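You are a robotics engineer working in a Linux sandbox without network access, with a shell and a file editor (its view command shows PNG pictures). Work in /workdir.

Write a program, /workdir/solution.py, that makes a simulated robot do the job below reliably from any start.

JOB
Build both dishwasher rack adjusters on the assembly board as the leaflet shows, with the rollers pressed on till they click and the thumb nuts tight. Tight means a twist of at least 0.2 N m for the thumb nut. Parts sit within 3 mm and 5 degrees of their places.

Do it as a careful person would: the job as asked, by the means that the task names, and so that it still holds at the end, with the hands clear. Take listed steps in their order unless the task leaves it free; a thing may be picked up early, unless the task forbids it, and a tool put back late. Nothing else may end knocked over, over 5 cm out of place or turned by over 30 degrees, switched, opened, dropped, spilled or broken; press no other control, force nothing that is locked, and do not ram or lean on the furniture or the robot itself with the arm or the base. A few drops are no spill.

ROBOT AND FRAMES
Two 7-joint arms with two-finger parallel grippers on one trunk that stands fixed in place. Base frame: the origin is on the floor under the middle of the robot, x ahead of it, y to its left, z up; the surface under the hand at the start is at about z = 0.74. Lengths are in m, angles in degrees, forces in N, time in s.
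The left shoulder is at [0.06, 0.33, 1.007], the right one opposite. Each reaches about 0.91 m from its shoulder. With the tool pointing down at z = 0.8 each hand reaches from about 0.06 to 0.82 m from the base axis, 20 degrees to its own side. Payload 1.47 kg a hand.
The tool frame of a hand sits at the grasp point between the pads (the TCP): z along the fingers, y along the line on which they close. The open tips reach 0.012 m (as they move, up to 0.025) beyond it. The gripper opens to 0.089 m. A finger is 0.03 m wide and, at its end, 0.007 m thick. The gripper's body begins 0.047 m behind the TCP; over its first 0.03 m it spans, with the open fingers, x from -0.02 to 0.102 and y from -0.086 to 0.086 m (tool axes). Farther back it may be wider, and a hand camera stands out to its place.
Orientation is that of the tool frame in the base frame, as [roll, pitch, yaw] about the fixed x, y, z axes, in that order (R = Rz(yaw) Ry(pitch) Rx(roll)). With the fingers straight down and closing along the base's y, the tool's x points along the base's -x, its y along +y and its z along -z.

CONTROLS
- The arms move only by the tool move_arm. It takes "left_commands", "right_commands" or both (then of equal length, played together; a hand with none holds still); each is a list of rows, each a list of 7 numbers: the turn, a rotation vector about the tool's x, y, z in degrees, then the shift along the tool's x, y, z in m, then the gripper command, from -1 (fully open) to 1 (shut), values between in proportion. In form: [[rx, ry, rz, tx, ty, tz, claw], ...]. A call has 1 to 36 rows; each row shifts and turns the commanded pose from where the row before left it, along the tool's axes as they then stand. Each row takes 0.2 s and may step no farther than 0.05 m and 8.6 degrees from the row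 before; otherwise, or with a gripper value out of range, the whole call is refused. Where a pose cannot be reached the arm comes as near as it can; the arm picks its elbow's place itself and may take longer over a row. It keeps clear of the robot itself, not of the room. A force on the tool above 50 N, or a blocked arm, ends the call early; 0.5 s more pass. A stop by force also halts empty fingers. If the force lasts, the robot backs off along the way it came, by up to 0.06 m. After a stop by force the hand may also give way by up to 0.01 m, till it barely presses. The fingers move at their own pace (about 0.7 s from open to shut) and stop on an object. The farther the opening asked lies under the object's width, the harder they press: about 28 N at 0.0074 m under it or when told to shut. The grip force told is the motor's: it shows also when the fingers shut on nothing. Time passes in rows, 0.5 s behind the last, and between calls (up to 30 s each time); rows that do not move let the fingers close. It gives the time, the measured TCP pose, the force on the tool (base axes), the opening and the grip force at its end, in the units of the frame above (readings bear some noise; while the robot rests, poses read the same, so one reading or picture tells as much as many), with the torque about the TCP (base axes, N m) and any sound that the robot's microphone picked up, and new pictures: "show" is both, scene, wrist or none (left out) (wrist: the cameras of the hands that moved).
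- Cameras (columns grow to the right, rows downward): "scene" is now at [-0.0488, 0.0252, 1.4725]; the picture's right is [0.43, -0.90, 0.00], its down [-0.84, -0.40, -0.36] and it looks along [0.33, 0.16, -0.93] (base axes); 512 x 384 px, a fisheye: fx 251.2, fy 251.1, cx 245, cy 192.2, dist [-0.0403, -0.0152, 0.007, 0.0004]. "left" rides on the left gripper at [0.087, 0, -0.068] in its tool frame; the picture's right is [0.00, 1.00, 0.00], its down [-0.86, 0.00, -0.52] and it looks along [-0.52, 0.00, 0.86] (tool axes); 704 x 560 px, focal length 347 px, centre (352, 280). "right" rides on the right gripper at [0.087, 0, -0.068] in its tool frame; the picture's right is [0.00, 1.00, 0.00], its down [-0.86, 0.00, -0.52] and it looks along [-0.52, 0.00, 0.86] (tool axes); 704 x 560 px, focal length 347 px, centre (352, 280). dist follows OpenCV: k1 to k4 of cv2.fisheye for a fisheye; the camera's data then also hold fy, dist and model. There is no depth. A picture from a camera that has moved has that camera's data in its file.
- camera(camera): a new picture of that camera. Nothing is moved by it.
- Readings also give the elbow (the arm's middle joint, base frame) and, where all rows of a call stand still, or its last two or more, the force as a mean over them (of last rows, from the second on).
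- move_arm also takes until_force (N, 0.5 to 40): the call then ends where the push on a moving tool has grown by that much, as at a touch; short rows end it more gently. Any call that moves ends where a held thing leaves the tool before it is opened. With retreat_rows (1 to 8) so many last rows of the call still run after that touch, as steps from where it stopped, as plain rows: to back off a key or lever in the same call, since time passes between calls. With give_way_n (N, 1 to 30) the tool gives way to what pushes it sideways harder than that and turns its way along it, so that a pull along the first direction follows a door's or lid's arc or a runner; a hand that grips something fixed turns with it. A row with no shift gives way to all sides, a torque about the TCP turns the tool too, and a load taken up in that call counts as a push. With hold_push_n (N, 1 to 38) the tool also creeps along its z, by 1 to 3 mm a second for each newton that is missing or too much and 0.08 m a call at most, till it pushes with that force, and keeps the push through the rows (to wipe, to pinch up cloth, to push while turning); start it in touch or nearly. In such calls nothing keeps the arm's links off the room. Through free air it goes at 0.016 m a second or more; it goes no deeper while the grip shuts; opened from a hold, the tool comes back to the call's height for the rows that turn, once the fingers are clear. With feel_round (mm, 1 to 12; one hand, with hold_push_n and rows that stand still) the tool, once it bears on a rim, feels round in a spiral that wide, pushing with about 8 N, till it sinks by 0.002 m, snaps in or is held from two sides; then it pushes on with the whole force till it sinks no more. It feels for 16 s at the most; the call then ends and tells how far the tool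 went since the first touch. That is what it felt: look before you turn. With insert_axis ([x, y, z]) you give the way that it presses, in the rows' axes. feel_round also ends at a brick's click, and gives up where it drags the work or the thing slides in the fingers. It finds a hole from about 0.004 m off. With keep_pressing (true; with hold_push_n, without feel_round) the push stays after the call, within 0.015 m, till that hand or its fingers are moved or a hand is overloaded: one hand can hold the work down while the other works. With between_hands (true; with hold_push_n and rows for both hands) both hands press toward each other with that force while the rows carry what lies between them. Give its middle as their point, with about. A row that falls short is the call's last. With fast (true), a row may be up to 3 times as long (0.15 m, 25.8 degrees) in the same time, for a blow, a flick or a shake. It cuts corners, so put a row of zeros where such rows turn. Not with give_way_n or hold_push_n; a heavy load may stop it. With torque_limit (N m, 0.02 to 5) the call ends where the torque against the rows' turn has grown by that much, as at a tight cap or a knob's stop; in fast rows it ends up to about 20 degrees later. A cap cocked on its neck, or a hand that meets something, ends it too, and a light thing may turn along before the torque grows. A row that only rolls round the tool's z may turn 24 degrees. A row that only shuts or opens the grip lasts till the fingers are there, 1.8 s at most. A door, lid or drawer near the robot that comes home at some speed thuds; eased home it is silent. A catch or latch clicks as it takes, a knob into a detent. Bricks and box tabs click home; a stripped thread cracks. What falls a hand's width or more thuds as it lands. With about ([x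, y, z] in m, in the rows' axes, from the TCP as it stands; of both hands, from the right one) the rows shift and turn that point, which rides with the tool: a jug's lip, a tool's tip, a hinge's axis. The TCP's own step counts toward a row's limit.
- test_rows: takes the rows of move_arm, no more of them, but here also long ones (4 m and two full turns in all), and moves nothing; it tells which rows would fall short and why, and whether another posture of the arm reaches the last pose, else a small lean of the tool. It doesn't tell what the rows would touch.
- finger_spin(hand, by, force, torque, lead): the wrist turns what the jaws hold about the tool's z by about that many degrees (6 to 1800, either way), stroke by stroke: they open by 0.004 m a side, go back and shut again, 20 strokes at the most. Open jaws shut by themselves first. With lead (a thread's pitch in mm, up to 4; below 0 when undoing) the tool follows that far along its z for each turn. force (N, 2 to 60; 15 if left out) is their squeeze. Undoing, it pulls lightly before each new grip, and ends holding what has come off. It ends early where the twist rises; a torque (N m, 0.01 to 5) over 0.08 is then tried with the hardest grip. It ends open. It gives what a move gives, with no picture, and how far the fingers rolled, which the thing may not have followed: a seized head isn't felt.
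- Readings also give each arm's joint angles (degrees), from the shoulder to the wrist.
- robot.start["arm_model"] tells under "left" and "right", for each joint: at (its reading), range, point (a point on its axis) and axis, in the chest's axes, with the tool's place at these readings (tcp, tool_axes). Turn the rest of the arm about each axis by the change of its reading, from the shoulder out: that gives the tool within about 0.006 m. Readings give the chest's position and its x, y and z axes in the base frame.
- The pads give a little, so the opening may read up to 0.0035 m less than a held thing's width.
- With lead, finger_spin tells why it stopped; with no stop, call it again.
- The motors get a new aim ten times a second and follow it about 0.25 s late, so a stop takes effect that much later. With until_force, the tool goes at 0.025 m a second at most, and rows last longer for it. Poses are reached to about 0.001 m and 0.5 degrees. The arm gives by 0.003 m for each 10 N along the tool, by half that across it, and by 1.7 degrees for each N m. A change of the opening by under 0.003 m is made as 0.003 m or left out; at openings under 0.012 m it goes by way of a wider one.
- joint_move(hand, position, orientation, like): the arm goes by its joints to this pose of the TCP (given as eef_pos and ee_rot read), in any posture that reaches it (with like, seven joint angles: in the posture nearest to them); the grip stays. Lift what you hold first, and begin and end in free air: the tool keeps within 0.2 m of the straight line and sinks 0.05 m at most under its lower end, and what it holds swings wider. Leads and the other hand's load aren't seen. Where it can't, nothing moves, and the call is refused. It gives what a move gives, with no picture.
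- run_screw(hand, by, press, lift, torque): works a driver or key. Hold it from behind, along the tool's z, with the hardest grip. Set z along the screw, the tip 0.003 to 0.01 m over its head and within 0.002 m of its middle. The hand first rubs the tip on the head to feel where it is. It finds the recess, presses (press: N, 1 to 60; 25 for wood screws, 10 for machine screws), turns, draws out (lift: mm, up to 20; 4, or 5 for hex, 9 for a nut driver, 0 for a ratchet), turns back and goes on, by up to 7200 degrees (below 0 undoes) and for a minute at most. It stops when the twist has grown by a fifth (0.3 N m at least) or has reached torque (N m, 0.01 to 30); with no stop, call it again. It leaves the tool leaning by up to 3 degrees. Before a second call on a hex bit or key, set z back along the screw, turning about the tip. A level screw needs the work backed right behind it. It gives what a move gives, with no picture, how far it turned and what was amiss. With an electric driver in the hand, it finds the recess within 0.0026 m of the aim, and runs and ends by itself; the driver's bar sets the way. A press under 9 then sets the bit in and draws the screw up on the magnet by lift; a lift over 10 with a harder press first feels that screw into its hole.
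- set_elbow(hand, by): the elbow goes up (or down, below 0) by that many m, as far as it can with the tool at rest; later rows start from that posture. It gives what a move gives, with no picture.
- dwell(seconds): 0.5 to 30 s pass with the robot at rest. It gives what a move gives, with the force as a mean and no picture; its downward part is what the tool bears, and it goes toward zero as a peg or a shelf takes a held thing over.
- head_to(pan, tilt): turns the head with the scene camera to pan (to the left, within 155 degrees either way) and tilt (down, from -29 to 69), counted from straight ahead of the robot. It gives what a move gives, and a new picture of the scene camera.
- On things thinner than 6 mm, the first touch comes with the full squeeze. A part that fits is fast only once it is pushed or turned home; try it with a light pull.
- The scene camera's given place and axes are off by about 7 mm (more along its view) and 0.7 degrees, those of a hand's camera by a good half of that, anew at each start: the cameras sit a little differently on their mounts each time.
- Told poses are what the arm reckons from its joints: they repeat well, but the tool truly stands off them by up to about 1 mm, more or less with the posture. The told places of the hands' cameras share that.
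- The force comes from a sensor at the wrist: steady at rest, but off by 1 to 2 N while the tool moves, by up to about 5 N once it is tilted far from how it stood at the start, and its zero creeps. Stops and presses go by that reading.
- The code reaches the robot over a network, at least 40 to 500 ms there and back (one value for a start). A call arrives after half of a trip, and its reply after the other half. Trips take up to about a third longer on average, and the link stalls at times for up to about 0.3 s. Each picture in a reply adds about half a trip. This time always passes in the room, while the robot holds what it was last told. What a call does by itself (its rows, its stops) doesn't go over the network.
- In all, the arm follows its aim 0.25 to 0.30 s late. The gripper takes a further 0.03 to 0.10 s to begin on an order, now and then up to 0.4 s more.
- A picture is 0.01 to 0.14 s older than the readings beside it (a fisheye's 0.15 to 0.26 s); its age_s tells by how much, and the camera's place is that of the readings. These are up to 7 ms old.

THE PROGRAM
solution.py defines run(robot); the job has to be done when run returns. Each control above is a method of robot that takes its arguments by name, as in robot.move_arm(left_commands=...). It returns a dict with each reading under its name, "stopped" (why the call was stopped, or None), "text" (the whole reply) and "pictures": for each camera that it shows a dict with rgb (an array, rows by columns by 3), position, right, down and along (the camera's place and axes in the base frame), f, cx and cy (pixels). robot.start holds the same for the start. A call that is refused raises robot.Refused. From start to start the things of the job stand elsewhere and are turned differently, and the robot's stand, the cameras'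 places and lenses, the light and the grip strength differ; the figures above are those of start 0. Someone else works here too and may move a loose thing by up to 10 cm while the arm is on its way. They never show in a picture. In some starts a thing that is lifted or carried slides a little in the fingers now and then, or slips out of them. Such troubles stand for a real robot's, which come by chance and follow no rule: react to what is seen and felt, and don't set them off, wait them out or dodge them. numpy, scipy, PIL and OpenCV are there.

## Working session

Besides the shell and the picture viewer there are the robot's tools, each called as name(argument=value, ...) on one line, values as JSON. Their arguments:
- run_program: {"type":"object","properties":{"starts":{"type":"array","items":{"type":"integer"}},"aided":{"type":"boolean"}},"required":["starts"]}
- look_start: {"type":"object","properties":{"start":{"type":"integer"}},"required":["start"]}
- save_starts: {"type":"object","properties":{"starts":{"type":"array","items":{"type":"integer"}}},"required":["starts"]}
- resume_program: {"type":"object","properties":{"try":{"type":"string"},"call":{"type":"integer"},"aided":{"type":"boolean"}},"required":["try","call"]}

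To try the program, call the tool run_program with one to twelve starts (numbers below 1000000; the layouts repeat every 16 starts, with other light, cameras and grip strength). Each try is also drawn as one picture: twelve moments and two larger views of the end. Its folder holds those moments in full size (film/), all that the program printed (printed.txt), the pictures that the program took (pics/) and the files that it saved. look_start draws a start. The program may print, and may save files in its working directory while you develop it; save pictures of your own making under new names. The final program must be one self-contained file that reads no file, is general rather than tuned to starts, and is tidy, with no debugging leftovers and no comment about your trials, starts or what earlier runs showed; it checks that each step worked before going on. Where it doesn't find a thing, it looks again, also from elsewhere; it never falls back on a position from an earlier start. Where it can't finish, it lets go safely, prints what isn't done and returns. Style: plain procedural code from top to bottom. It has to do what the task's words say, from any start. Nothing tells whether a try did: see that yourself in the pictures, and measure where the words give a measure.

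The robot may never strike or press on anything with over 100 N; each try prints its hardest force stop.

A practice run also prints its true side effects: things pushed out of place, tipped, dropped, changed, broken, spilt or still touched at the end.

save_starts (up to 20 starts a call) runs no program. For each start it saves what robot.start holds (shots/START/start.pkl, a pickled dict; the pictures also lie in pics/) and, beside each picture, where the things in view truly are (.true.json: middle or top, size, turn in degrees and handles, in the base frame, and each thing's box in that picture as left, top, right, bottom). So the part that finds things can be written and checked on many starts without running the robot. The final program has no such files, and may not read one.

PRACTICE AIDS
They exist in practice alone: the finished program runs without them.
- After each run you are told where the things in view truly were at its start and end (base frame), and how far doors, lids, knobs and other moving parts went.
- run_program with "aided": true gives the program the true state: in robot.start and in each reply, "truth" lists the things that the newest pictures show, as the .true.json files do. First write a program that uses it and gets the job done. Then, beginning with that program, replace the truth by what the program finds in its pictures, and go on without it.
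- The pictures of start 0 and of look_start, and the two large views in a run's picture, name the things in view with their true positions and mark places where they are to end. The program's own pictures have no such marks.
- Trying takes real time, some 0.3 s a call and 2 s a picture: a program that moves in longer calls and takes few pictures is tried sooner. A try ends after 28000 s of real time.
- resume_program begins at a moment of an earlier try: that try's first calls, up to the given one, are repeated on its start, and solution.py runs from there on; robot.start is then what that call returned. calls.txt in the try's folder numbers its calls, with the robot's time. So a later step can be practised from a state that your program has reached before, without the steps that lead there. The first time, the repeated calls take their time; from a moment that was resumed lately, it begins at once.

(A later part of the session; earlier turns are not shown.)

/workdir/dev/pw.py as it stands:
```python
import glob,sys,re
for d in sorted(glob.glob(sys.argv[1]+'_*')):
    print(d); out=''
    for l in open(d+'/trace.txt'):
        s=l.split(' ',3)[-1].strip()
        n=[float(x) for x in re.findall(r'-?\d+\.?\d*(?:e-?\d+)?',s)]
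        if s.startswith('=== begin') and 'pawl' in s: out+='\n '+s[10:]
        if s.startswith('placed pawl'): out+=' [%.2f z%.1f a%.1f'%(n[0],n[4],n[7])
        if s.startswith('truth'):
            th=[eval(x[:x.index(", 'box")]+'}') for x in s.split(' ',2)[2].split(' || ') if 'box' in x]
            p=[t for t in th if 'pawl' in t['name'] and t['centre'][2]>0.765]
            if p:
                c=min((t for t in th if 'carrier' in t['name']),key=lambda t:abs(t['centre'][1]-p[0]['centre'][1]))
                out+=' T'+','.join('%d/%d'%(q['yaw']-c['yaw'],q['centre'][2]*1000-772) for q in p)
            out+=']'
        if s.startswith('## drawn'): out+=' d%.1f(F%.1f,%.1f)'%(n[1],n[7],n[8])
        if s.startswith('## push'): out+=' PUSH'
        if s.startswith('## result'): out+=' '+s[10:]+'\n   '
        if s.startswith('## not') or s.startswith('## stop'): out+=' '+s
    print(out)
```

run_program(starts=[28,20,63,69,23,65], aided=true)

```text
start 28: the program ran to its end; ended at 513 s after 313 calls; force stops 0; side effects: none; picture: runs/028_start28/film.png
truly, at the start (base frame, m): assembly board middle [0.692, 0.014, 0.755], turned -90.0 degrees; adjuster carrier middle [0.741, 0.335, 0.762], turned -90.0 degrees; toothed slider middle [0.7, 0.41, 0.751], turned -90.0 degrees; ratchet pawl middle [0.725, 0.254, 0.751], turned -90.0 degrees; button spring middle [0.671, 0.25, 0.749], turned -90.0 degrees; adjuster button middle [0.623, 0.25, 0.752], turned -90.0 degrees; adjuster cover middle [0.587, 0.345, 0.752], turned -90.0 degrees; adjuster carrier middle [0.736, -0.296, 0.762], turned -90.0 degrees; toothed slider middle [0.696, -0.22, 0.751], turned -90.0 degrees; ratchet pawl middle [0.72, -0.376, 0.751], turned -90.0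 degrees; button spring middle [0.666, -0.38, 0.749], turned -90.0 degrees; adjuster button middle [0.618, -0.38, 0.752], turned -90.0 degrees; adjuster cover middle [0.582, -0.284, 0.752], turned -90.0 degrees; rail roller middle [0.62, 0.414, 0.752], turned -90.0 degrees; thumb nut middle [0.576, 0.243, 0.756], turned -90.0 degrees; rail roller middle [0.555, 0.413, 0.752], turned -90.0 degrees
truly, at the end (base frame, m): assembly board middle [0.692, 0.014, 0.755], turned -90.0 degrees; adjuster carrier middle [0.692, 0.093, 0.778], turned -90.0 degrees; toothed slider middle [0.681, 0.106, 0.772], turned -90.0 degrees; ratchet pawl middle [0.692, 0.088, 0.772], turned -90.0 degrees; button spring middle [0.671, 0.25, 0.749], turned -90.0 degrees; adjuster button middle [0.623, 0.25, 0.752], turned -90.0 degrees; adjuster cover middle [0.587, 0.345, 0.752], turned -90.0 degrees; adjuster carrier middle [0.692, -0.062, 0.778], turned -92.0 degrees; toothed slider middle [0.679, -0.048, 0.772], turned -92.0 degrees; button spring middle [0.666, -0.38, 0.749], turned -90.0 degrees; adjuster button middle [0.618, -0.38, 0.752], turned -90.0 degrees; adjuster cover middle [0.582, -0.284, 0.752], turned -90.0 degrees; rail roller middle [0.62, 0.414, 0.752], turned -90.0 degrees; thumb nut middle [0.576, 0.243, 0.756], turned -90.0 degrees; rail roller middle [0.555, 0.413, 0.752], turned -90.0 degrees; rail roller middle [0.616, -0.216, 0.752], turned -90.0 degrees
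Both adjusters are built.

start 20: the program ran to its end; ended at 435 s after 249 calls; force stops 0; side effects: none; picture: runs/028_start20/film.png
truly, at the start (base frame, m): assembly board middle [0.692, 0.014, 0.755], turned -90.0 degrees; adjuster carrier middle [0.736, 0.324, 0.762], turned -90.0 degrees; toothed slider middle [0.696, 0.4, 0.751], turned -90.0 degrees; ratchet pawl middle [0.72, 0.243, 0.751], turned -90.0 degrees; button spring middle [0.666, 0.24, 0.749], turned -90.0 degrees; adjuster button middle [0.618, 0.24, 0.752], turned -90.0 degrees; adjuster cover middle [0.582, 0.336, 0.752], turned -90.0 degrees; adjuster carrier middle [0.736, -0.296, 0.762], turned -90.0 degrees; toothed slider middle [0.696, -0.22, 0.751], turned -90.0 degrees; ratchet pawl middle [0.72, -0.376, 0.751], turned -90.0 degrees; button spring middle [0.527, -0.404, 0.749], turned -68.0 degrees; adjuster button middle [0.618, -0.38, 0.752], turned -90.0 degrees; adjuster cover middle [0.582, -0.284, 0.752], turned -90.0 degrees; rail roller middle [0.616, 0.404, 0.752], turned -90.0 degrees; thumb nut middle [0.571, 0.234, 0.756], turned -90.0 degrees; rail roller middle [0.551, 0.404, 0.752], turned -90.0 degrees
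truly, at the end (base frame, m): assembly board middle [0.692, 0.014, 0.755], turned -90.0 degrees; adjuster carrier middle [0.692, 0.091, 0.778], turned -90.0 degrees; toothed slider middle [0.68, 0.104, 0.772], turned -89.0 degrees; ratchet pawl middle [0.692, 0.085, 0.772], turned -87.0 degrees; button spring middle [0.666, 0.24, 0.749], turned -90.0 degrees; adjuster button middle [0.618, 0.24, 0.752], turned -90.0 degrees; adjuster cover middle [0.582, 0.336, 0.752], turned -90.0 degrees; adjuster carrier middle [0.692, -0.064, 0.778], turned -90.0 degrees; toothed slider middle [0.681, -0.052, 0.772], turned -90.0 degrees; button spring middle [0.527, -0.404, 0.749], turned -68.0 degrees; adjuster button middle [0.618, -0.38, 0.752], turned -90.0 degrees; adjuster cover middle [0.582, -0.284, 0.752], turned -90.0 degrees; rail roller middle [0.616, -0.216, 0.752], turned -90.0 degrees; thumb nut middle [0.571, -0.386, 0.756], turned -90.0 degrees; rail roller middle [0.551, -0.216, 0.752], turned -90.0 degrees; thumb nut middle [0.534, -0.352, 0.756], turned -90.0 degrees
Both adjusters are built.

start 63: the program ran to its end; ended at 387 s after 218 calls; force stops 0; side effects: none; picture: runs/028_start63/film.png
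truly, at the start (base frame, m): assembly board middle [0.692, 0.085, 0.755], turned -90.0 degrees; adjuster carrier middle [0.736, 0.395, 0.762], turned -90.0 degrees; toothed slider middle [0.696, 0.47, 0.751], turned -90.0 degrees; ratchet pawl middle [0.72, 0.314, 0.751], turned -90.0 degrees; button spring middle [0.666, 0.311, 0.749], turned -90.0 degrees; adjuster button middle [0.618, 0.311, 0.752], turned -90.0 degrees; adjuster cover middle [0.582, 0.407, 0.752], turned -90.0 degrees; adjuster carrier middle [0.742, -0.231, 0.762], turned -90.0 degrees; toothed slider middle [0.702, -0.156, 0.751], turned -90.0 degrees; ratchet pawl middle [0.726, -0.312, 0.751], turned -90.0 degrees; button spring middle [0.672, -0.315, 0.749], turned -90.0 degrees; adjuster button middle [0.624, -0.315, 0.752], turned -90.0 degrees; adjuster cover middle [0.588, -0.219, 0.752], turned -90.0 degrees; rail roller middle [0.616, 0.475, 0.752], turned -90.0 degrees; thumb nut middle [0.571, 0.305, 0.756], turned -90.0 degrees; rail roller middle [0.551, 0.475, 0.752], turned -90.0 degrees
truly, at the end (base frame, m): assembly board middle [0.692, 0.085, 0.755], turned -90.0 degrees; adjuster carrier middle [0.692, 0.164, 0.778], turned -90.0 degrees; toothed slider middle [0.681, 0.177, 0.772], turned -90.0 degrees; ratchet pawl middle [0.692, 0.159, 0.772], turned -92.0 degrees; button spring middle [0.666, 0.311, 0.749], turned -90.0 degrees; adjuster button middle [0.618, 0.311, 0.752], turned -90.0 degrees; adjuster cover middle [0.582, 0.407, 0.752], turned -90.0 degrees; adjuster carrier middle [0.692, 0.008, 0.778], turned -90.0 degrees; toothed slider middle [0.68, 0.02, 0.772], turned -90.0 degrees; button spring middle [0.672, -0.315, 0.749], turned -90.0 degrees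; adjuster button middle [0.624, -0.315, 0.752], turned -90.0 degrees; adjuster cover middle [0.588, -0.219, 0.752], turned -90.0 degrees; rail roller middle [0.551, 0.475, 0.752], turned -90.0 degrees; rail roller middle [0.622, -0.151, 0.752], turned -90.0 degrees; thumb nut middle [0.577, -0.321, 0.756], turned -90.0 degrees; rail roller middle [0.557, -0.151, 0.752], turned -90.0 degrees
Both adjusters are built.

start 69: the program ran to its end; ended at 614 s after 317 calls; force stops 0; side effects: none; picture: runs/028_start69/film.png
truly, at the start (base frame, m): assembly board middle [0.727, -0.021, 0.755], turned -90.0 degrees; adjuster carrier middle [0.771, 0.288, 0.762], turned -90.0 degrees; toothed slider middle [0.731, 0.364, 0.751], turned -90.0 degrees; ratchet pawl middle [0.755, 0.208, 0.751], turned -90.0 degrees; button spring middle [0.701, 0.204, 0.749], turned -90.0 degrees; adjuster button middle [0.653, 0.204, 0.752], turned -90.0 degrees; adjuster cover middle [0.617, 0.3, 0.752], turned -90.0 degrees; adjuster carrier middle [0.771, -0.331, 0.762], turned -90.0 degrees; toothed slider middle [0.731, -0.255, 0.751], turned -90.0 degrees; ratchet pawl middle [0.755, -0.412, 0.751], turned -90.0 degrees; adjuster button middle [0.653, -0.415, 0.752], turned -90.0 degrees; adjuster cover middle [0.617, -0.319, 0.752], turned -90.0 degrees; rail roller middle [0.651, 0.368, 0.752], turned -90.0 degrees; thumb nut middle [0.606, 0.198, 0.756], turned -90.0 degrees; rail roller middle [0.586, 0.368, 0.752], turned -90.0 degrees; thumb nut middle [0.569, 0.232, 0.756], turned -90.0 degrees
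truly, at the end (base frame, m): assembly board middle [0.727, -0.021, 0.755], turned -90.0 degrees; adjuster carrier middle [0.728, 0.056, 0.778], turned -90.0 degrees; toothed slider middle [0.716, 0.069, 0.772], turned -90.0 degrees; ratchet pawl middle [0.727, 0.05, 0.772], turned -88.0 degrees; button spring middle [0.701, 0.204, 0.749], turned -90.0 degrees; adjuster button middle [0.653, 0.204, 0.752], turned -90.0 degrees; adjuster cover middle [0.617, 0.3, 0.752], turned -90.0 degrees; adjuster carrier middle [0.727, -0.097, 0.778], turned -92.0 degrees; toothed slider middle [0.715, -0.083, 0.772], turned -92.0 degrees; button spring middle [0.701, -0.415, 0.749], turned -90.0 degrees; adjuster button middle [0.653, -0.415, 0.752], turned -90.0 degrees; adjuster cover middle [0.617, -0.319, 0.752], turned -90.0 degrees; rail roller middle [0.651, 0.368, 0.752], turned -90.0 degrees; rail roller middle [0.586, 0.368, 0.752], turned -90.0 degrees; rail roller middle [0.651, -0.251, 0.752], turned -90.0 degrees; thumb nut middle [0.603, -0.439, 0.756], turned -147.0 degrees
Both adjusters are built.

start 23: the program ran to its end; ended at 372 s after 194 calls; force stops 0; side effects: none; picture: runs/028_start23/film.png
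truly, at the start (base frame, m): assembly board middle [0.692, 0.085, 0.755], turned -90.0 degrees; adjuster carrier middle [0.742, 0.394, 0.762], turned -90.0 degrees; toothed slider middle [0.703, 0.47, 0.751], turned -90.0 degrees; ratchet pawl middle [0.726, 0.313, 0.751], turned -90.0 degrees; button spring middle [0.672, 0.31, 0.749], turned -90.0 degrees; adjuster button middle [0.624, 0.31, 0.752], turned -90.0 degrees; adjuster cover middle [0.588, 0.407, 0.752], turned -90.0 degrees; adjuster carrier middle [0.741, -0.224, 0.762], turned -88.0 degrees; toothed slider middle [0.699, -0.15, 0.751], turned -88.0 degrees; ratchet pawl middle [0.822, -0.322, 0.751], turned -136.0 degrees; button spring middle [0.67, -0.325, 0.749], turned -28.0 degrees; adjuster button middle [0.625, -0.312, 0.752], turned -88.0 degrees; adjuster cover middle [0.587, -0.217, 0.752], turned -88.0 degrees; rail roller middle [0.623, 0.474, 0.752], turned -90.0 degrees; thumb nut middle [0.577, 0.305, 0.756], turned -90.0 degrees; rail roller middle [0.558, 0.475, 0.752], turned -90.0 degrees
truly, at the end (base frame, m): assembly board middle [0.692, 0.085, 0.755], turned -90.0 degrees; adjuster carrier middle [0.691, 0.163, 0.778], turned -91.0 degrees; toothed slider middle [0.68, 0.177, 0.772], turned -91.0 degrees; ratchet pawl middle [0.691, 0.157, 0.772], turned -93.0 degrees; button spring middle [0.672, 0.31, 0.749], turned -90.0 degrees; adjuster button middle [0.624, 0.31, 0.752], turned -90.0 degrees; adjuster cover middle [0.588, 0.407, 0.752], turned -90.0 degrees; adjuster carrier middle [0.692, 0.007, 0.778], turned -90.0 degrees; toothed slider middle [0.68, 0.02, 0.772], turned -90.0 degrees; button spring middle [0.67, -0.325, 0.749], turned -28.0 degrees; adjuster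 button middle [0.625, -0.312, 0.752], turned -88.0 degrees; adjuster cover middle [0.587, -0.217, 0.752], turned -88.0 degrees; rail roller middle [0.623, 0.474, 0.752], turned -90.0 degrees; thumb nut middle [0.577, 0.305, 0.756], turned -90.0 degrees; rail roller middle [0.558, 0.475, 0.752], turned -90.0 degrees; thumb nut middle [0.54, 0.339, 0.756], turned -90.0 degrees
Both adjusters are built.

start 65: the program ran to its end; ended at 425 s after 256 calls; force stops 0; side effects: none; picture: runs/028_start65/film.png
truly, at the start (base frame, m): assembly board middle [0.727, -0.092, 0.755], turned -90.0 degrees; adjuster carrier middle [0.771, 0.218, 0.762], turned -90.0 degrees; toothed slider middle [0.731, 0.294, 0.751], turned -90.0 degrees; ratchet pawl middle [0.755, 0.137, 0.751], turned -90.0 degrees; button spring middle [0.701, 0.134, 0.749], turned -90.0 degrees; adjuster button middle [0.653, 0.134, 0.752], turned -90.0 degrees; adjuster cover middle [0.617, 0.23, 0.752], turned -90.0 degrees; adjuster carrier middle [0.771, -0.402, 0.762], turned -90.0 degrees; toothed slider middle [0.731, -0.326, 0.751], turned -90.0 degrees; ratchet pawl middle [0.755, -0.482, 0.751], turned -90.0 degrees; button spring middle [0.701, -0.486, 0.749], turned -90.0 degrees; adjuster button middle [0.653, -0.486, 0.752], turned -90.0 degrees; adjuster cover middle [0.617, -0.39, 0.752], turned -90.0 degrees; rail roller middle [0.651, 0.298, 0.752], turned -90.0 degrees; thumb nut middle [0.606, 0.128, 0.756], turned -90.0 degrees; rail roller middle [0.586, 0.298, 0.752], turned -90.0 degrees
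truly, at the end (base frame, m): assembly board middle [0.727, -0.092, 0.755], turned -90.0 degrees; adjuster carrier middle [0.727, -0.014, 0.778], turned -90.0 degrees; toothed slider middle [0.715, -0.001, 0.772], turned -90.0 degrees; ratchet pawl middle [0.727, -0.02, 0.772], turned -88.0 degrees; button spring middle [0.701, 0.134, 0.749], turned -90.0 degrees; adjuster button middle [0.653, 0.134, 0.752], turned -90.0 degrees; adjuster cover middle [0.617, 0.23, 0.752], turned -90.0 degrees; adjuster carrier middle [0.727, -0.169, 0.778], turned -90.0 degrees; toothed slider middle [0.715, -0.156, 0.772], turned -90.0 degrees; button spring middle [0.701, -0.486, 0.749], turned -90.0 degrees; adjuster button middle [0.653, -0.486, 0.752], turned -90.0 degrees; adjuster cover middle [0.617, -0.39, 0.752], turned -90.0 degrees; rail roller middle [0.651, 0.298, 0.752], turned -90.0 degrees; rail roller middle [0.586, 0.298, 0.752], turned -90.0 degrees; rail roller middle [0.651, -0.322, 0.752], turned -90.0 degrees; thumb nut middle [0.606, -0.492, 0.756], turned -90.0 degrees
Both adjusters are built.
```

```bash
cd /workdir/runs; python ../dev/pw.py 028; for d in 028_*; do echo $d; grep -h "shut\|## " $d/trace.txt | head -40; done
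```

```text
028_start20

 left pawl [0.96 z-0.1 a-0.4 T0/0] True
    [0.95 z-0.1 a-0.4 T0/0] PUSH d-3.9(F1.5,2.7) [0.94 z-0.1 a2.3 T3/0] True
    ## not in carrier 0.0056 False ## not in carrier 0 False
 right pawl [0.97 z0.1 a1.1 T3/0,1/0] True
    [0.97 z0.1 a1.1 T3/0,1/0] PUSH d-3.3(F0.7,2.6) [0.84 z0.1 a2.7 T3/0,3/0] True
   
028_start23

 left pawl [0.90 z0.3 a-1.6 T-1/0] True
    [0.90 z0.3 a-1.6 T-1/0] PUSH d3.1(F-0.8,2.2) [0.93 z0.4 a-3.6 T-4/0] d-2.6(F1.2,2.5) [0.88 z1.0 a-3.5 T-4/0] d-3.1(F1.7,2.3) [0.88 z0.3 a-2.4 T-2/0] True
   
 right pawl ## not picked
028_start28

 left pawl [0.81 z1.0 a1.2 T1/0] True
    [0.83 z1.0 a1.2 T1/0] PUSH d4.2(F-1.9,3.5) [0.91 z0.2 a0.1 T0/0] True
   
 right pawl PUSH [0.77 z4.5 a9.3 T0/0,11/5] d4.8(F-0.7,3.0) [0.71 z4.7 a7.0 T0/0,10/5] d4.5(F-0.2,1.9) [0.70 z4.6 a6.5 T0/0,10/5] d4.9(F0.2,0.6) [0.65 z5.9 a5.8 T0/0,9/5] d5.2(F-0.7,2.4) [0.75 z5.7 a7.7 T0/0,8/5] d6.5(F-0.6,2.4) [0.66 z6.1 a5.2 T0/0,8/5] [0.79 z5.3 a8.6 False
    [0.90 z6.2 a8.2 T0/0,8/5] PUSH d6.8(F-0.1,1.9) [0.92 z6.1 a7.8 T0/0,7/5] d4.2(F-0.7,2.4) [0.92 z5.5 a8.1 T0/0,7/5] d4.9(F-0.9,2.6) [0.95 z6.0 a7.8 T0/0,7/5] d5.4(F-1.1,2.8) [0.94 z5.0 a5.7 T0/0,4/5] d5.2(F0.1,-0.1) [0.90 z0.7 a2.7 T0/0,1/0] d4.6(F-1.3,2.3) [0.90 z1.8 a-0.7 T0/0,-2/0] True
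   
028_start63

 left pawl [0.88 z0.2 a1.3 T2/0] True
    [0.89 z0.2 a1.3 T2/0] PUSH d4.2(F-1.8,2.0) [0.93 z0.4 a-1.7 T-2/0] True
   
 right pawl [0.96 z-0.3 a0.8 T-2/0,1/0] True
    [0.94 z-0.2 a0.9 T-2/0,1/0] PUSH d-3.4(F1.2,2.4) [0.97 z0.2 a4.2 T-2/0,4/0] d2.8(F-0.9,2.7) [0.91 z0.4 a3.5 T-2/0,4/0] d3.1(F-1.6,2.6) [0.88 z0.3 a1.9 T-2/0,2/0] True
   
028_start65

 left pawl [0.95 z-0.1 a3.0 T3/0] d2.3(F-0.7,3.8) [0.92 z0.3 a1.7 T2/0] True
    [0.95 z0.2 a1.7 T2/0] PUSH d-3.1(F0.9,3.8) [0.86 z0.4 a2.1 T2/0] True
   
 right pawl PUSH [0.72 z5.8 a9.9 T2/0,11/5] d5.0(F-0.1,0.9) [0.69 z5.5 a7.6 T2/0,10/5] d4.7(F-1.2,2.5) [0.72 z6.0 a7.5 T2/0,8/5] d5.3(F-0.8,2.4) [0.71 z4.8 a7.7 T2/0,8/5] d6.0(F-0.3,1.4) [0.71 z5.7 a7.5 T2/0,8/5] d6.5(F-0.3,1.1) [0.75 z4.8 a5.9 T2/0,6/5] [0.87 z5.0 a6.3 False
    [0.91 z5.0 a6.1 T2/0,6/5] PUSH d2.6(F-0.8,2.6) [0.92 z5.2 a4.6 T2/0,4/5] d3.0(F-0.0,0.5) [0.87 z1.2 a1.7 T2/0,2/0] True
   
028_start69

 left pawl [0.86 z-0.1 a3.3 T4/0] d2.5(F-0.9,3.3) [0.91 z0.3 a3.0 T3/0] d3.0(F-1.4,2.7) [0.96 z0.2 a1.0 T1/0] True
    [0.95 z0.2 a1.1 T1/0] PUSH d-3.3(F0.6,3.0) [0.84 z0.5 a1.5 T2/0] True
   
 right pawl PUSH [0.62 z5.9 a8.2 T2/0,12/5] d4.4(F-0.6,2.4) [0.66 z5.7 a7.1 T2/0,10/5] d4.5(F-1.1,3.1) [0.65 z4.3 a6.7 T2/0,10/5] d5.0(F-1.1,3.0) [0.82 z5.7 a8.6 T2/0,9/5] d6.3(F-0.8,1.2) [0.81 z5.3 a7.8 T2/0,8/5] d6.6(F-0.6,1.1) [0.81 z5.6 a7.8 T2/0,7/5] [0.92 z4.8 a8.5 False
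    [0.93 z6.0 a7.9 T2/0,7/5] PUSH d6.7(F-1.4,2.6) [0.93 z6.4 a8.1 T2/0,7/5] d4.3(F-1.0,2.3) [0.94 z5.4 a8.2 T2/0,7/5] d5.0(F-0.9,2.5) [0.96 z5.5 a8.2 T2/0,7/5] d5.6(F-0.9,2.5) [0.97 z6.0 a8.1 T2/0,7/5] d6.1(F-0.9,2.7) [0.97 z5.2 a8.1 T2/0,7/5] d6.7(F-1.2,2.7) [0.95 z5.5 a7.8 T2/0,7/5] [0.87 z4.9 a8.1 False
   
028_start20
113s c61 p19 shut 0.0109 28.1 [0.15 0.14 -0.17] [-26.6, 61.2, 45.3, 72.5, -48.8, 54.5, 24.8]
140s c79 p23 shut 0.0184 27.9 [0.01 0.08 -0.15] [-44.2, 51.2, 46.8, 94.3, -48.7, 45.2, 21.5]
165s c98 p27 shut 0.0141 28.8 [0.14 0.09 0.27] [-24.6, 58.3, 47.1, 80.8, -50.9, 51.8, 27.9]
184s c113 p30 ## result True
186s c116 p31 ## push to 4.5
196s c120 p31 ## drawn [0.28 -3.87 0.00] [0.59 -2.96 -0.19] [-0.85 1.50 2.69]
200s c124 p32 ## result True
215s c131 p33 shut 0.0109 27.6 [0.00 -0.24 0.11] [-26.1, 60.5, 44.2, 72.5, -47.6, 54.3, 24.7]
221s c136 p35 ## slid 0.8592 [0.91 -0.21 -11.19] [-0.24 0.06 0.24]
221s c136 p35 ## not in carrier 0.0056 False
239s c144 p35 ## restock carrier
289s c162 p40 shut 0.0109 27.9 [-0.11 -0.32 -0.22] [-25.9, 56.8, 40.8, 77.0, -43.8, 51.2, 24.3]
292s c165 p41 ## not in carrier 0 False
295s c167 p41 ## restock carrier
342s c185 p46 shut 0.0109 27.9 [0.12 -0.38 -0.38] [-22.4, 57.9, 39.9, 74.3, -42.7, 52.0, 22.4]
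368s c203 p50 shut 0.0184 27.7 [-0.50 -0.56 0.26] [-21.3, 48.4, 39.3, 92.4, -44.1, 44.5, 37.0]
393s c221 p54 shut 0.0141 27.9 [-0.41 -0.55 -0.19] [-31.7, 53.1, 37.3, 82.6, -40.1, 47.0, 23.3]
414s c237 p57 ## result True
416s c240 p58 ## push to 4.5
426s c244 p58 ## drawn [0.25 -3.29 0.00] [-0.31 -2.30 -1.53] [-0.49 0.72 2.60]
431s c248 p59 ## result True
028_start23
127s c59 p19 shut 0.0108 25.8 [0.17 0.28 -0.26] [-31.2, 63.4, 45.6, 68.5, -47.7, 55.8, 17.1]
157s c77 p23 ## restock slider
201s c96 p28 shut 0.0184 25.5 [0.15 0.46 -0.22] [-47.2, 56.0, 51.4, 90.4, -53.1, 49.0, 16.7]
231s c114 p32 shut 0.0139 25.8 [0.17 0.52 -0.27] [-32.2, 60.5, 50.2, 79.8, -52.9, 53.3, 21.9]
253s c129 p35 ## result True
256s c132 p36 ## push to -4.5
267s c136 p36 ## drawn [0.35 3.10 0.00] [0.86 2.42 0.68] [-0.18 -0.82 2.22]
282s c144 p37 ## drawn [-0.08 -2.59 0.00] [0.48 -2.76 0.80] [-0.13 1.19 2.52]
298s c152 p38 ## drawn [-0.09 -3.14 0.00] [0.26 -2.36 -0.24] [0.51 1.67 2.32]
303s c156 p39 ## result True
321s c163 p40 shut 0.0108 26 [0.47 0.38 0.15] [-17.4, 62.4, 42.9, 67.6, -47.1, 56.0, 28.0]
351s c182 p44 shut 0.0184 25.8 [0.76 0.29 0.24] [-16.4, 54.1, 44.4, 86.1, -50.1, 49.8, 42.8]
367s c193 p47 ## not picked
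028_start28
111s c61 p19 shut 0.0107 27.8 [0.33 -0.38 0.18] [-26.7, 61.6, 44.7, 70.7, -47.4, 55.0, 23.4]
138s c79 p23 shut 0.0185 28.1 [0.39 -0.32 -0.31] [-44.7, 52.0, 46.8, 92.9, -48.5, 45.5, 20.5]
167s c100 p27 shut 0.014 28.2 [0.39 -0.73 0.00] [-24.1, 57.8, 45.1, 79.7, -48.9, 51.1, 26.8]
186s c115 p30 ## result True
188s c118 p31 ## push to -4.5
197s c121 p31 ## drawn [0.33 4.18 0.00] [0.00 2.25 -2.03] [0.25 -1.90 3.53]
202s c125 p32 ## result True
216s c132 p33 shut 0.0107 27.8 [0.43 0.22 0.12] [-26.4, 61.4, 45.2, 71.9, -48.3, 54.7, 24.9]
250s c157 p37 shut 0.0185 27.5 [0.17 -0.01 0.49] [-25.5, 51.6, 45.5, 91.9, -50.5, 47.1, 39.9]
308s c196 p42 shut 0.014 28.5 [0.56 0.12 0.16] [-33.5, 54.7, 40.4, 82.3, -43.7, 48.3, 24.8]
308s c197 p43 ## push
340s c216 p45 ## drawn [0.00 4.76 0.00] [0.12 4.86 0.03] [-0.45 -0.68 2.96]
354s c224 p46 ## drawn [0.01 4.47 0.00] [0.26 4.45 0.01] [-0.37 -0.22 1.94]
368s c232 p47 ## drawn [0.01 4.92 0.00] [0.07 4.73 0.25] [0.24 0.20 0.61]
382s c240 p48 ## drawn [0.01 5.24 0.00] [0.24 4.53 -1.32] [0.52 -0.70 2.36]
397s c248 p49 ## drawn [0.02 6.55 0.00] [0.14 6.08 -0.95] [0.47 -0.64 2.35]
417s c261 p53 ## result False
419s c264 p54 ## push to -4.5
430s c268 p54 ## drawn [0.63 6.84 0.00] [0.73 6.20 -1.20] [-0.30 -0.08 1.87]
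445s c276 p55 ## drawn [0.10 4.21 0.00] [0.36 4.08 -1.20] [0.40 -0.68 2.36]
460s c284 p56 ## drawn [0.13 4.92 0.00] [0.75 3.79 -0.74] [0.24 -0.87 2.60]
475s c292 p57 ## drawn [0.14 5.41 0.00] [0.60 4.73 -1.47] [0.60 -1.12 2.76]
489s c300 p58 ## drawn [0.14 5.17 0.00] [-0.08 4.88 -1.48] [0.42 0.15 -0.12]
504s c308 p59 ## drawn [0.12 4.62 0.00] [0.75 3.21 -1.19] [0.15 -1.28 2.31]
509s c312 p60 ## result True
028_start63
119s c57 p19 shut 0.0109 27.5 [-0.53 -0.41 -0.35] [-32.2, 62.2, 45.6, 70.8, -47.5, 55.0, 17.6]
149s c75 p23 shut 0.0183 27.6 [-0.37 -0.34 -0.03] [-49.7, 54.2, 47.7, 89.9, -48.5, 47.2, 13.8]
193s c103 p27 shut 0.0139 28.1 [-0.33 -0.23 -0.20] [-30.0, 56.8, 45.1, 81.7, -47.6, 50.7, 20.7]
217s c120 p30 ## result True
220s c123 p31 ## push to -4.5
230s c127 p31 ## drawn [0.34 4.20 0.00] [-0.28 3.64 -0.68] [-0.19 -1.79 1.96]
235s c131 p32 ## result True
252s c138 p33 shut 0.0109 28 [-0.03 -0.16 -0.03] [-17.5, 62.3, 42.0, 67.2, -45.9, 56.1, 28.2]
281s c156 p37 shut 0.0183 28.1 [-0.09 -0.42 0.33] [-16.0, 54.3, 43.9, 85.1, -50.0, 50.5, 43.7]
312s c175 p41 shut 0.0139 28 [-0.10 -0.23 -0.01] [-27.6, 55.6, 41.1, 80.8, -45.7, 49.7, 31.7]
334s c190 p44 ## result True
337s c193 p45 ## push to 4.5
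347s c197 p45 ## drawn [0.26 -3.38 0.00] [0.08 -2.99 -0.12] [-0.09 1.20 2.40]
362s c205 p46 ## drawn [-0.00 2.79 0.00] [0.45 2.28 -0.62] [0.15 -0.90 2.70]
377s c213 p47 ## drawn [0.00 3.14 0.00] [0.40 1.90 -0.80] [-0.25 -1.55 2.62]
382s c217 p48 ## result True
028_start65
113s c59 p19 shut 0.0109 23.9 [-1.05 0.32 1.46] [-15.3, 61.0, 38.3, 73.8, -58.4, 37.6, 41.7]
140s c77 p23 shut 0.0184 24.2 [-0.42 0.15 0.66] [-29.1, 55.7, 44.5, 83.8, -48.3, 49.5, 28.5]
166s c97 p27 shut 0.0139 23.9 [-0.87 0.31 1.34] [-10.9, 61.4, 41.9, 73.9, -56.9, 44.4, 39.3]
192s c114 p30 ## drawn [0.02 2.33 0.00] [0.10 2.03 -0.07] [-1.15 -0.67 3.83]
196s c118 p31 ## result True
198s c121 p32 ## push to 4.5
208s c125 p32 ## drawn [0.21 -3.07 0.00] [0.53 -3.08 -0.43] [-1.31 0.89 3.78]
212s c129 p33 ## result True
227s c136 p34 shut 0.0109 23.8 [0.16 -0.25 0.40] [-31.1, 66.5, 44.3, 62.4, -48.4, 52.1, 13.5]
251s c154 p38 shut 0.0184 24.1 [0.1700 0.0100 0.8100] [-32.9, 56.0, 45.9, 84.3, -49.1, 49.8, 26.8]
281s c175 p42 shut 0.0139 24.4 [-0.18 -0.45 0.17] [-36.1, 65.6, 43.0, 61.9, -44.7, 57.1, 11.6]
281s c176 p43 ## push
310s c192 p45 ## drawn [-0.03 5.01 0.00] [0.14 5.36 -2.26] [-0.3200 -0.1300 0.9100]
324s c200 p46 ## drawn [0.00 4.71 0.00] [-0.46 4.59 -1.52] [-0.05 -1.18 2.52]
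338s c208 p47 ## drawn [0.01 5.28 0.00] [-0.04 4.64 -1.43] [0.77 -0.85 2.40]
354s c216 p48 ## drawn [0.02 5.96 0.00] [-0.51 5.82 -0.83] [-0.05 -0.27 1.35]
369s c224 p49 ## drawn [0.02 6.49 0.00] [-0.87 6.50 -1.54] [-0.36 -0.32 1.08]
390s c237 p53 ## result False
392s c240 p54 ## push to 4.5
402s c244 p54 ## drawn [-0.20 2.60 0.00] [-0.46 2.42 -1.16] [-0.18 -0.85 2.59]
415s c251 p55 ## drawn [0.01 2.96 0.00] [-0.95 2.13 -5.22] [-0.13 -0.03 0.45]
421s c255 p56 ## result True
028_start69
126s c59 p19 shut 0.0109 27.9 [-0.02 -0.11 0.45] [-19.1, 65.7, 43.1, 63.0, -50.1, 52.5, 26.2]
162s c80 p23 shut 0.0185 27.9 [-0.16 -0.09 0.52] [-34.1, 54.4, 42.3, 84.5, -45.0, 47.6, 21.2]
202s c104 p27 shut 0.014 28 [0.01 -0.15 0.41] [-13.2, 64.2, 42.1, 64.3, -45.8, 56.6, 24.2]
235s c123 p30 ## drawn [0.01 2.47 0.00] [0.09 2.11 -0.32] [-0.36 -0.89 3.31]
251s c131 p31 ## drawn [0.01 2.96 0.00] [-0.09 2.12 -0.38] [-0.41 -1.35 2.73]
256s c135 p32 ## result True
259s c138 p33 ## push to 4.5
270s c142 p33 ## drawn [0.23 -3.31 0.00] [0.73 -3.47 -0.40] [-0.09 0.62 2.95]
275s c146 p34 ## result True
292s c153 p35 shut 0.0109 27.7 [-0.30 -0.50 0.53] [-22.5, 68.5, 44.1, 55.5, -46.4, 60.0, 16.4]
325s c173 p39 shut 0.0185 27.9 [-0.5700 -0.2200 0.7400] [-25.4, 56.4, 45.0, 82.7, -49.5, 50.3, 32.9]
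356s c191 p43 shut 0.014 27.9 [-0.32 -0.28 0.16] [-31.9, 63.3, 42.7, 66.6, -45.2, 55.5, 18.4]
356s c192 p44 ## push
392s c211 p46 ## drawn [-0.01 4.36 0.00] [0.04 4.51 -1.89] [-0.78 -0.64 2.41]
408s c219 p47 ## drawn [-0.00 4.53 0.00] [0.27 4.29 -1.42] [-0.64 -1.05 3.14]
424s c227 p48 ## drawn [0.00 4.96 0.00] [0.39 4.94 -0.19] [-0.44 -1.13 2.95]
442s c235 p49 ## drawn [0.02 6.29 0.00] [-0.01 6.72 -1.26] [-0.32 -0.76 1.24]
458s c243 p50 ## drawn [0.04 6.61 0.00] [0.28 7.28 -1.29] [-0.42 -0.57 1.11]
482s c256 p54 ## result False
485s c259 p55 ## push to -4.5
498s c263 p55 ## drawn [0.60 6.73 0.00] [0.73 7.11 -1.38] [0.13 -1.37 2.59]
515s c271 p56 ## drawn [0.08 4.30 0.00] [0.56 4.61 -1.63] [-0.09 -0.99 2.33]
532s c279 p57 ## drawn [0.11 4.95 0.00] [0.42 5.14 -0.75] [0.11 -0.91 2.46]
549s c287 p58 ## drawn [0.14 5.56 0.00] [0.66 5.25 -1.09] [-0.03 -0.89 2.50]
566s c295 p59 ## drawn [0.16 6.11 0.00] [0.76 6.61 -1.84] [0.35 -0.92 2.73]
584s c303 p60 ## drawn [0.17 6.72 0.00] [0.78 6.81 -0.83] [-0.04 -1.22 2.72]
609s c316 p64 ## result False
```

```bash
cd /workdir/dev; wc -l *.py; cat mk.sh; cat xpawl.py; cat pw.py
```

```text
   214 a_geom.py
     6 all.py
   132 b_fit.py
    85 ba.py
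    43 base.py
   203 c_move.py
    16 cam.py
   145 d_see.py
    43 dbg.py
    11 dr.py
   150 e_setup.py
   296 f2_stray.py
   181 f_grasp.py
   316 g_place.py
    97 h_run.py
    13 lw.py
    27 ortho.py
    20 pw.py
    11 show.py
    15 sk.py
    25 st.py
     2 sub.py
    17 t1.py
    42 t2.py
    26 t3.py
    61 trace.py
    23 x1.py
    20 x2.py
     9 x3.py
    32 xdrop.py
    38 xpawl.py
    25 z_test.py
  2344 total
#!/bin/bash
set -e
# mk.sh [state.pkl [extra.py]]
cd /workdir/dev
cat a_geom.py b_fit.py c_move.py d_see.py e_setup.py f_grasp.py f2_stray.py g_place.py h_run.py trace.py > ../solution.py
if [ -n "$1" ] && [ "$1" != "-" ]; then test -f /workdir/runs/$1 || { echo "BAD CHECKPOINT"; echo "raise SystemExit" > ../solution.py; exit 1; }; echo "_STATE = '$(base64 -w0 /workdir/runs/$1)'" >> ../solution.py; fi
if [ -n "$2" ]; then cat $2 >> ../solution.py; fi
python -m py_compile ../solution.py && rm -rf ../__pycache__
def truth(robot, tag):
    t = robot.camera(camera=_H[0]).get('truth')
    out = []
    for x in (t if isinstance(t, list) else [t]):
        out.append(str(x)[:str(x).index(", 'foot")]+", 'box") if any(n in str(x)[:80] for n in ('pawl', 'carrier', 'slider')) else None
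    trace('truth', tag, ' || '.join(out))
_H = ['left']
_glance = glance
def glance(robot, hand, kind, seat):
    e = _glance(robot, hand, kind, seat)
    if kind == 'pawl': _H[0] = hand; truth(robot, 'glance')
    return e
def work(robot, to_do):
    rng = np.random.default_rng(int(robot.start['pictures']['left']['rgb'].astype(int).sum()))
    for hand in HANDS:
        withdraw(robot, "left" if hand == "right" else "right")
        for kind in ('carrier', 'slider'):
            checkpoint(robot, "begin %s %s" % (hand, kind))
            install(robot, hand, kind, SEATS[kind][0])
        checkpoint(robot, "begin %s pawl" % hand)
        seat = SEATS['pawl'][0]
        plan = fetch(robot, hand, 'pawl', seat)
        if plan is None: trace('## not picked'); continue
        _set = set_opening
        def so(robot, hand, opening):
            arm = ARMS[hand]
            move(robot, hand, [raised(arm['aim'], 0.0035), raised(turned(arm['aim'], UP * 8, (arm['station'] @ seat)[:3, 3]), 0.0035)], turn=2, still=2)
            return _set(robot, hand, opening)
        if hand == 'right' and rng.random() < 0.5: globals()['set_opening'] = so; trace('## push')
        ok = bring(robot, hand, 'pawl', plan, seat, False)
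        globals()['set_opening'] = _set
        trace('## result', ok and fasten(robot, hand, 'pawl', seat))
        for a in (rng.choice((4.5, -4.5)),):
            e = glance(robot, hand, 'pawl', seat)
            if e is None: break
            trace('## push to', a)
            straighten_pawl(robot, hand, seat @ flat(0, 0, 0, a), flat(0, 0, 0, -a) @ e, 0.002)
            trace('## result', check_seat(robot, hand, 'pawl', seat))
import glob,sys,re
for d in sorted(glob.glob(sys.argv[1]+'_*')):
    print(d); out=''
    for l in open(d+'/trace.txt'):
        s=l.split(' ',3)[-1].strip()
        n=[float(x) for x in re.findall(r'-?\d+\.?\d*(?:e-?\d+)?',s)]
        if s.startswith('=== begin') and 'pawl' in s: out+='\n '+s[10:]
        if s.startswith('placed pawl'): out+=' [%.2f z%.1f a%.1f'%(n[0],n[4],n[7])
        if s.startswith('truth'):
            th=[eval(x[:x.index(", 'box")]+'}') for x in s.split(' ',2)[2].split(' || ') if 'box' in x]
            p=[t for t in th if 'pawl' in t['name'] and t['centre'][2]>0.765]
            if p:
                c=min((t for t in th if 'carrier' in t['name']),key=lambda t:abs(t['centre'][1]-p[0]['centre'][1]))
                out+=' T'+','.join('%d/%d'%(q['yaw']-c['yaw'],q['centre'][2]*1000-772) for q in p)
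            out+=']'
        if s.startswith('## drawn'): out+=' d%.1f(F%.1f,%.1f)'%(n[1],n[7],n[8])
        if s.startswith('## push'): out+=' PUSH'
        if s.startswith('## result'): out+=' '+s[10:]+'\n   '
        if s.startswith('## not') or s.startswith('## stop'): out+=' '+s
    print(out)
```

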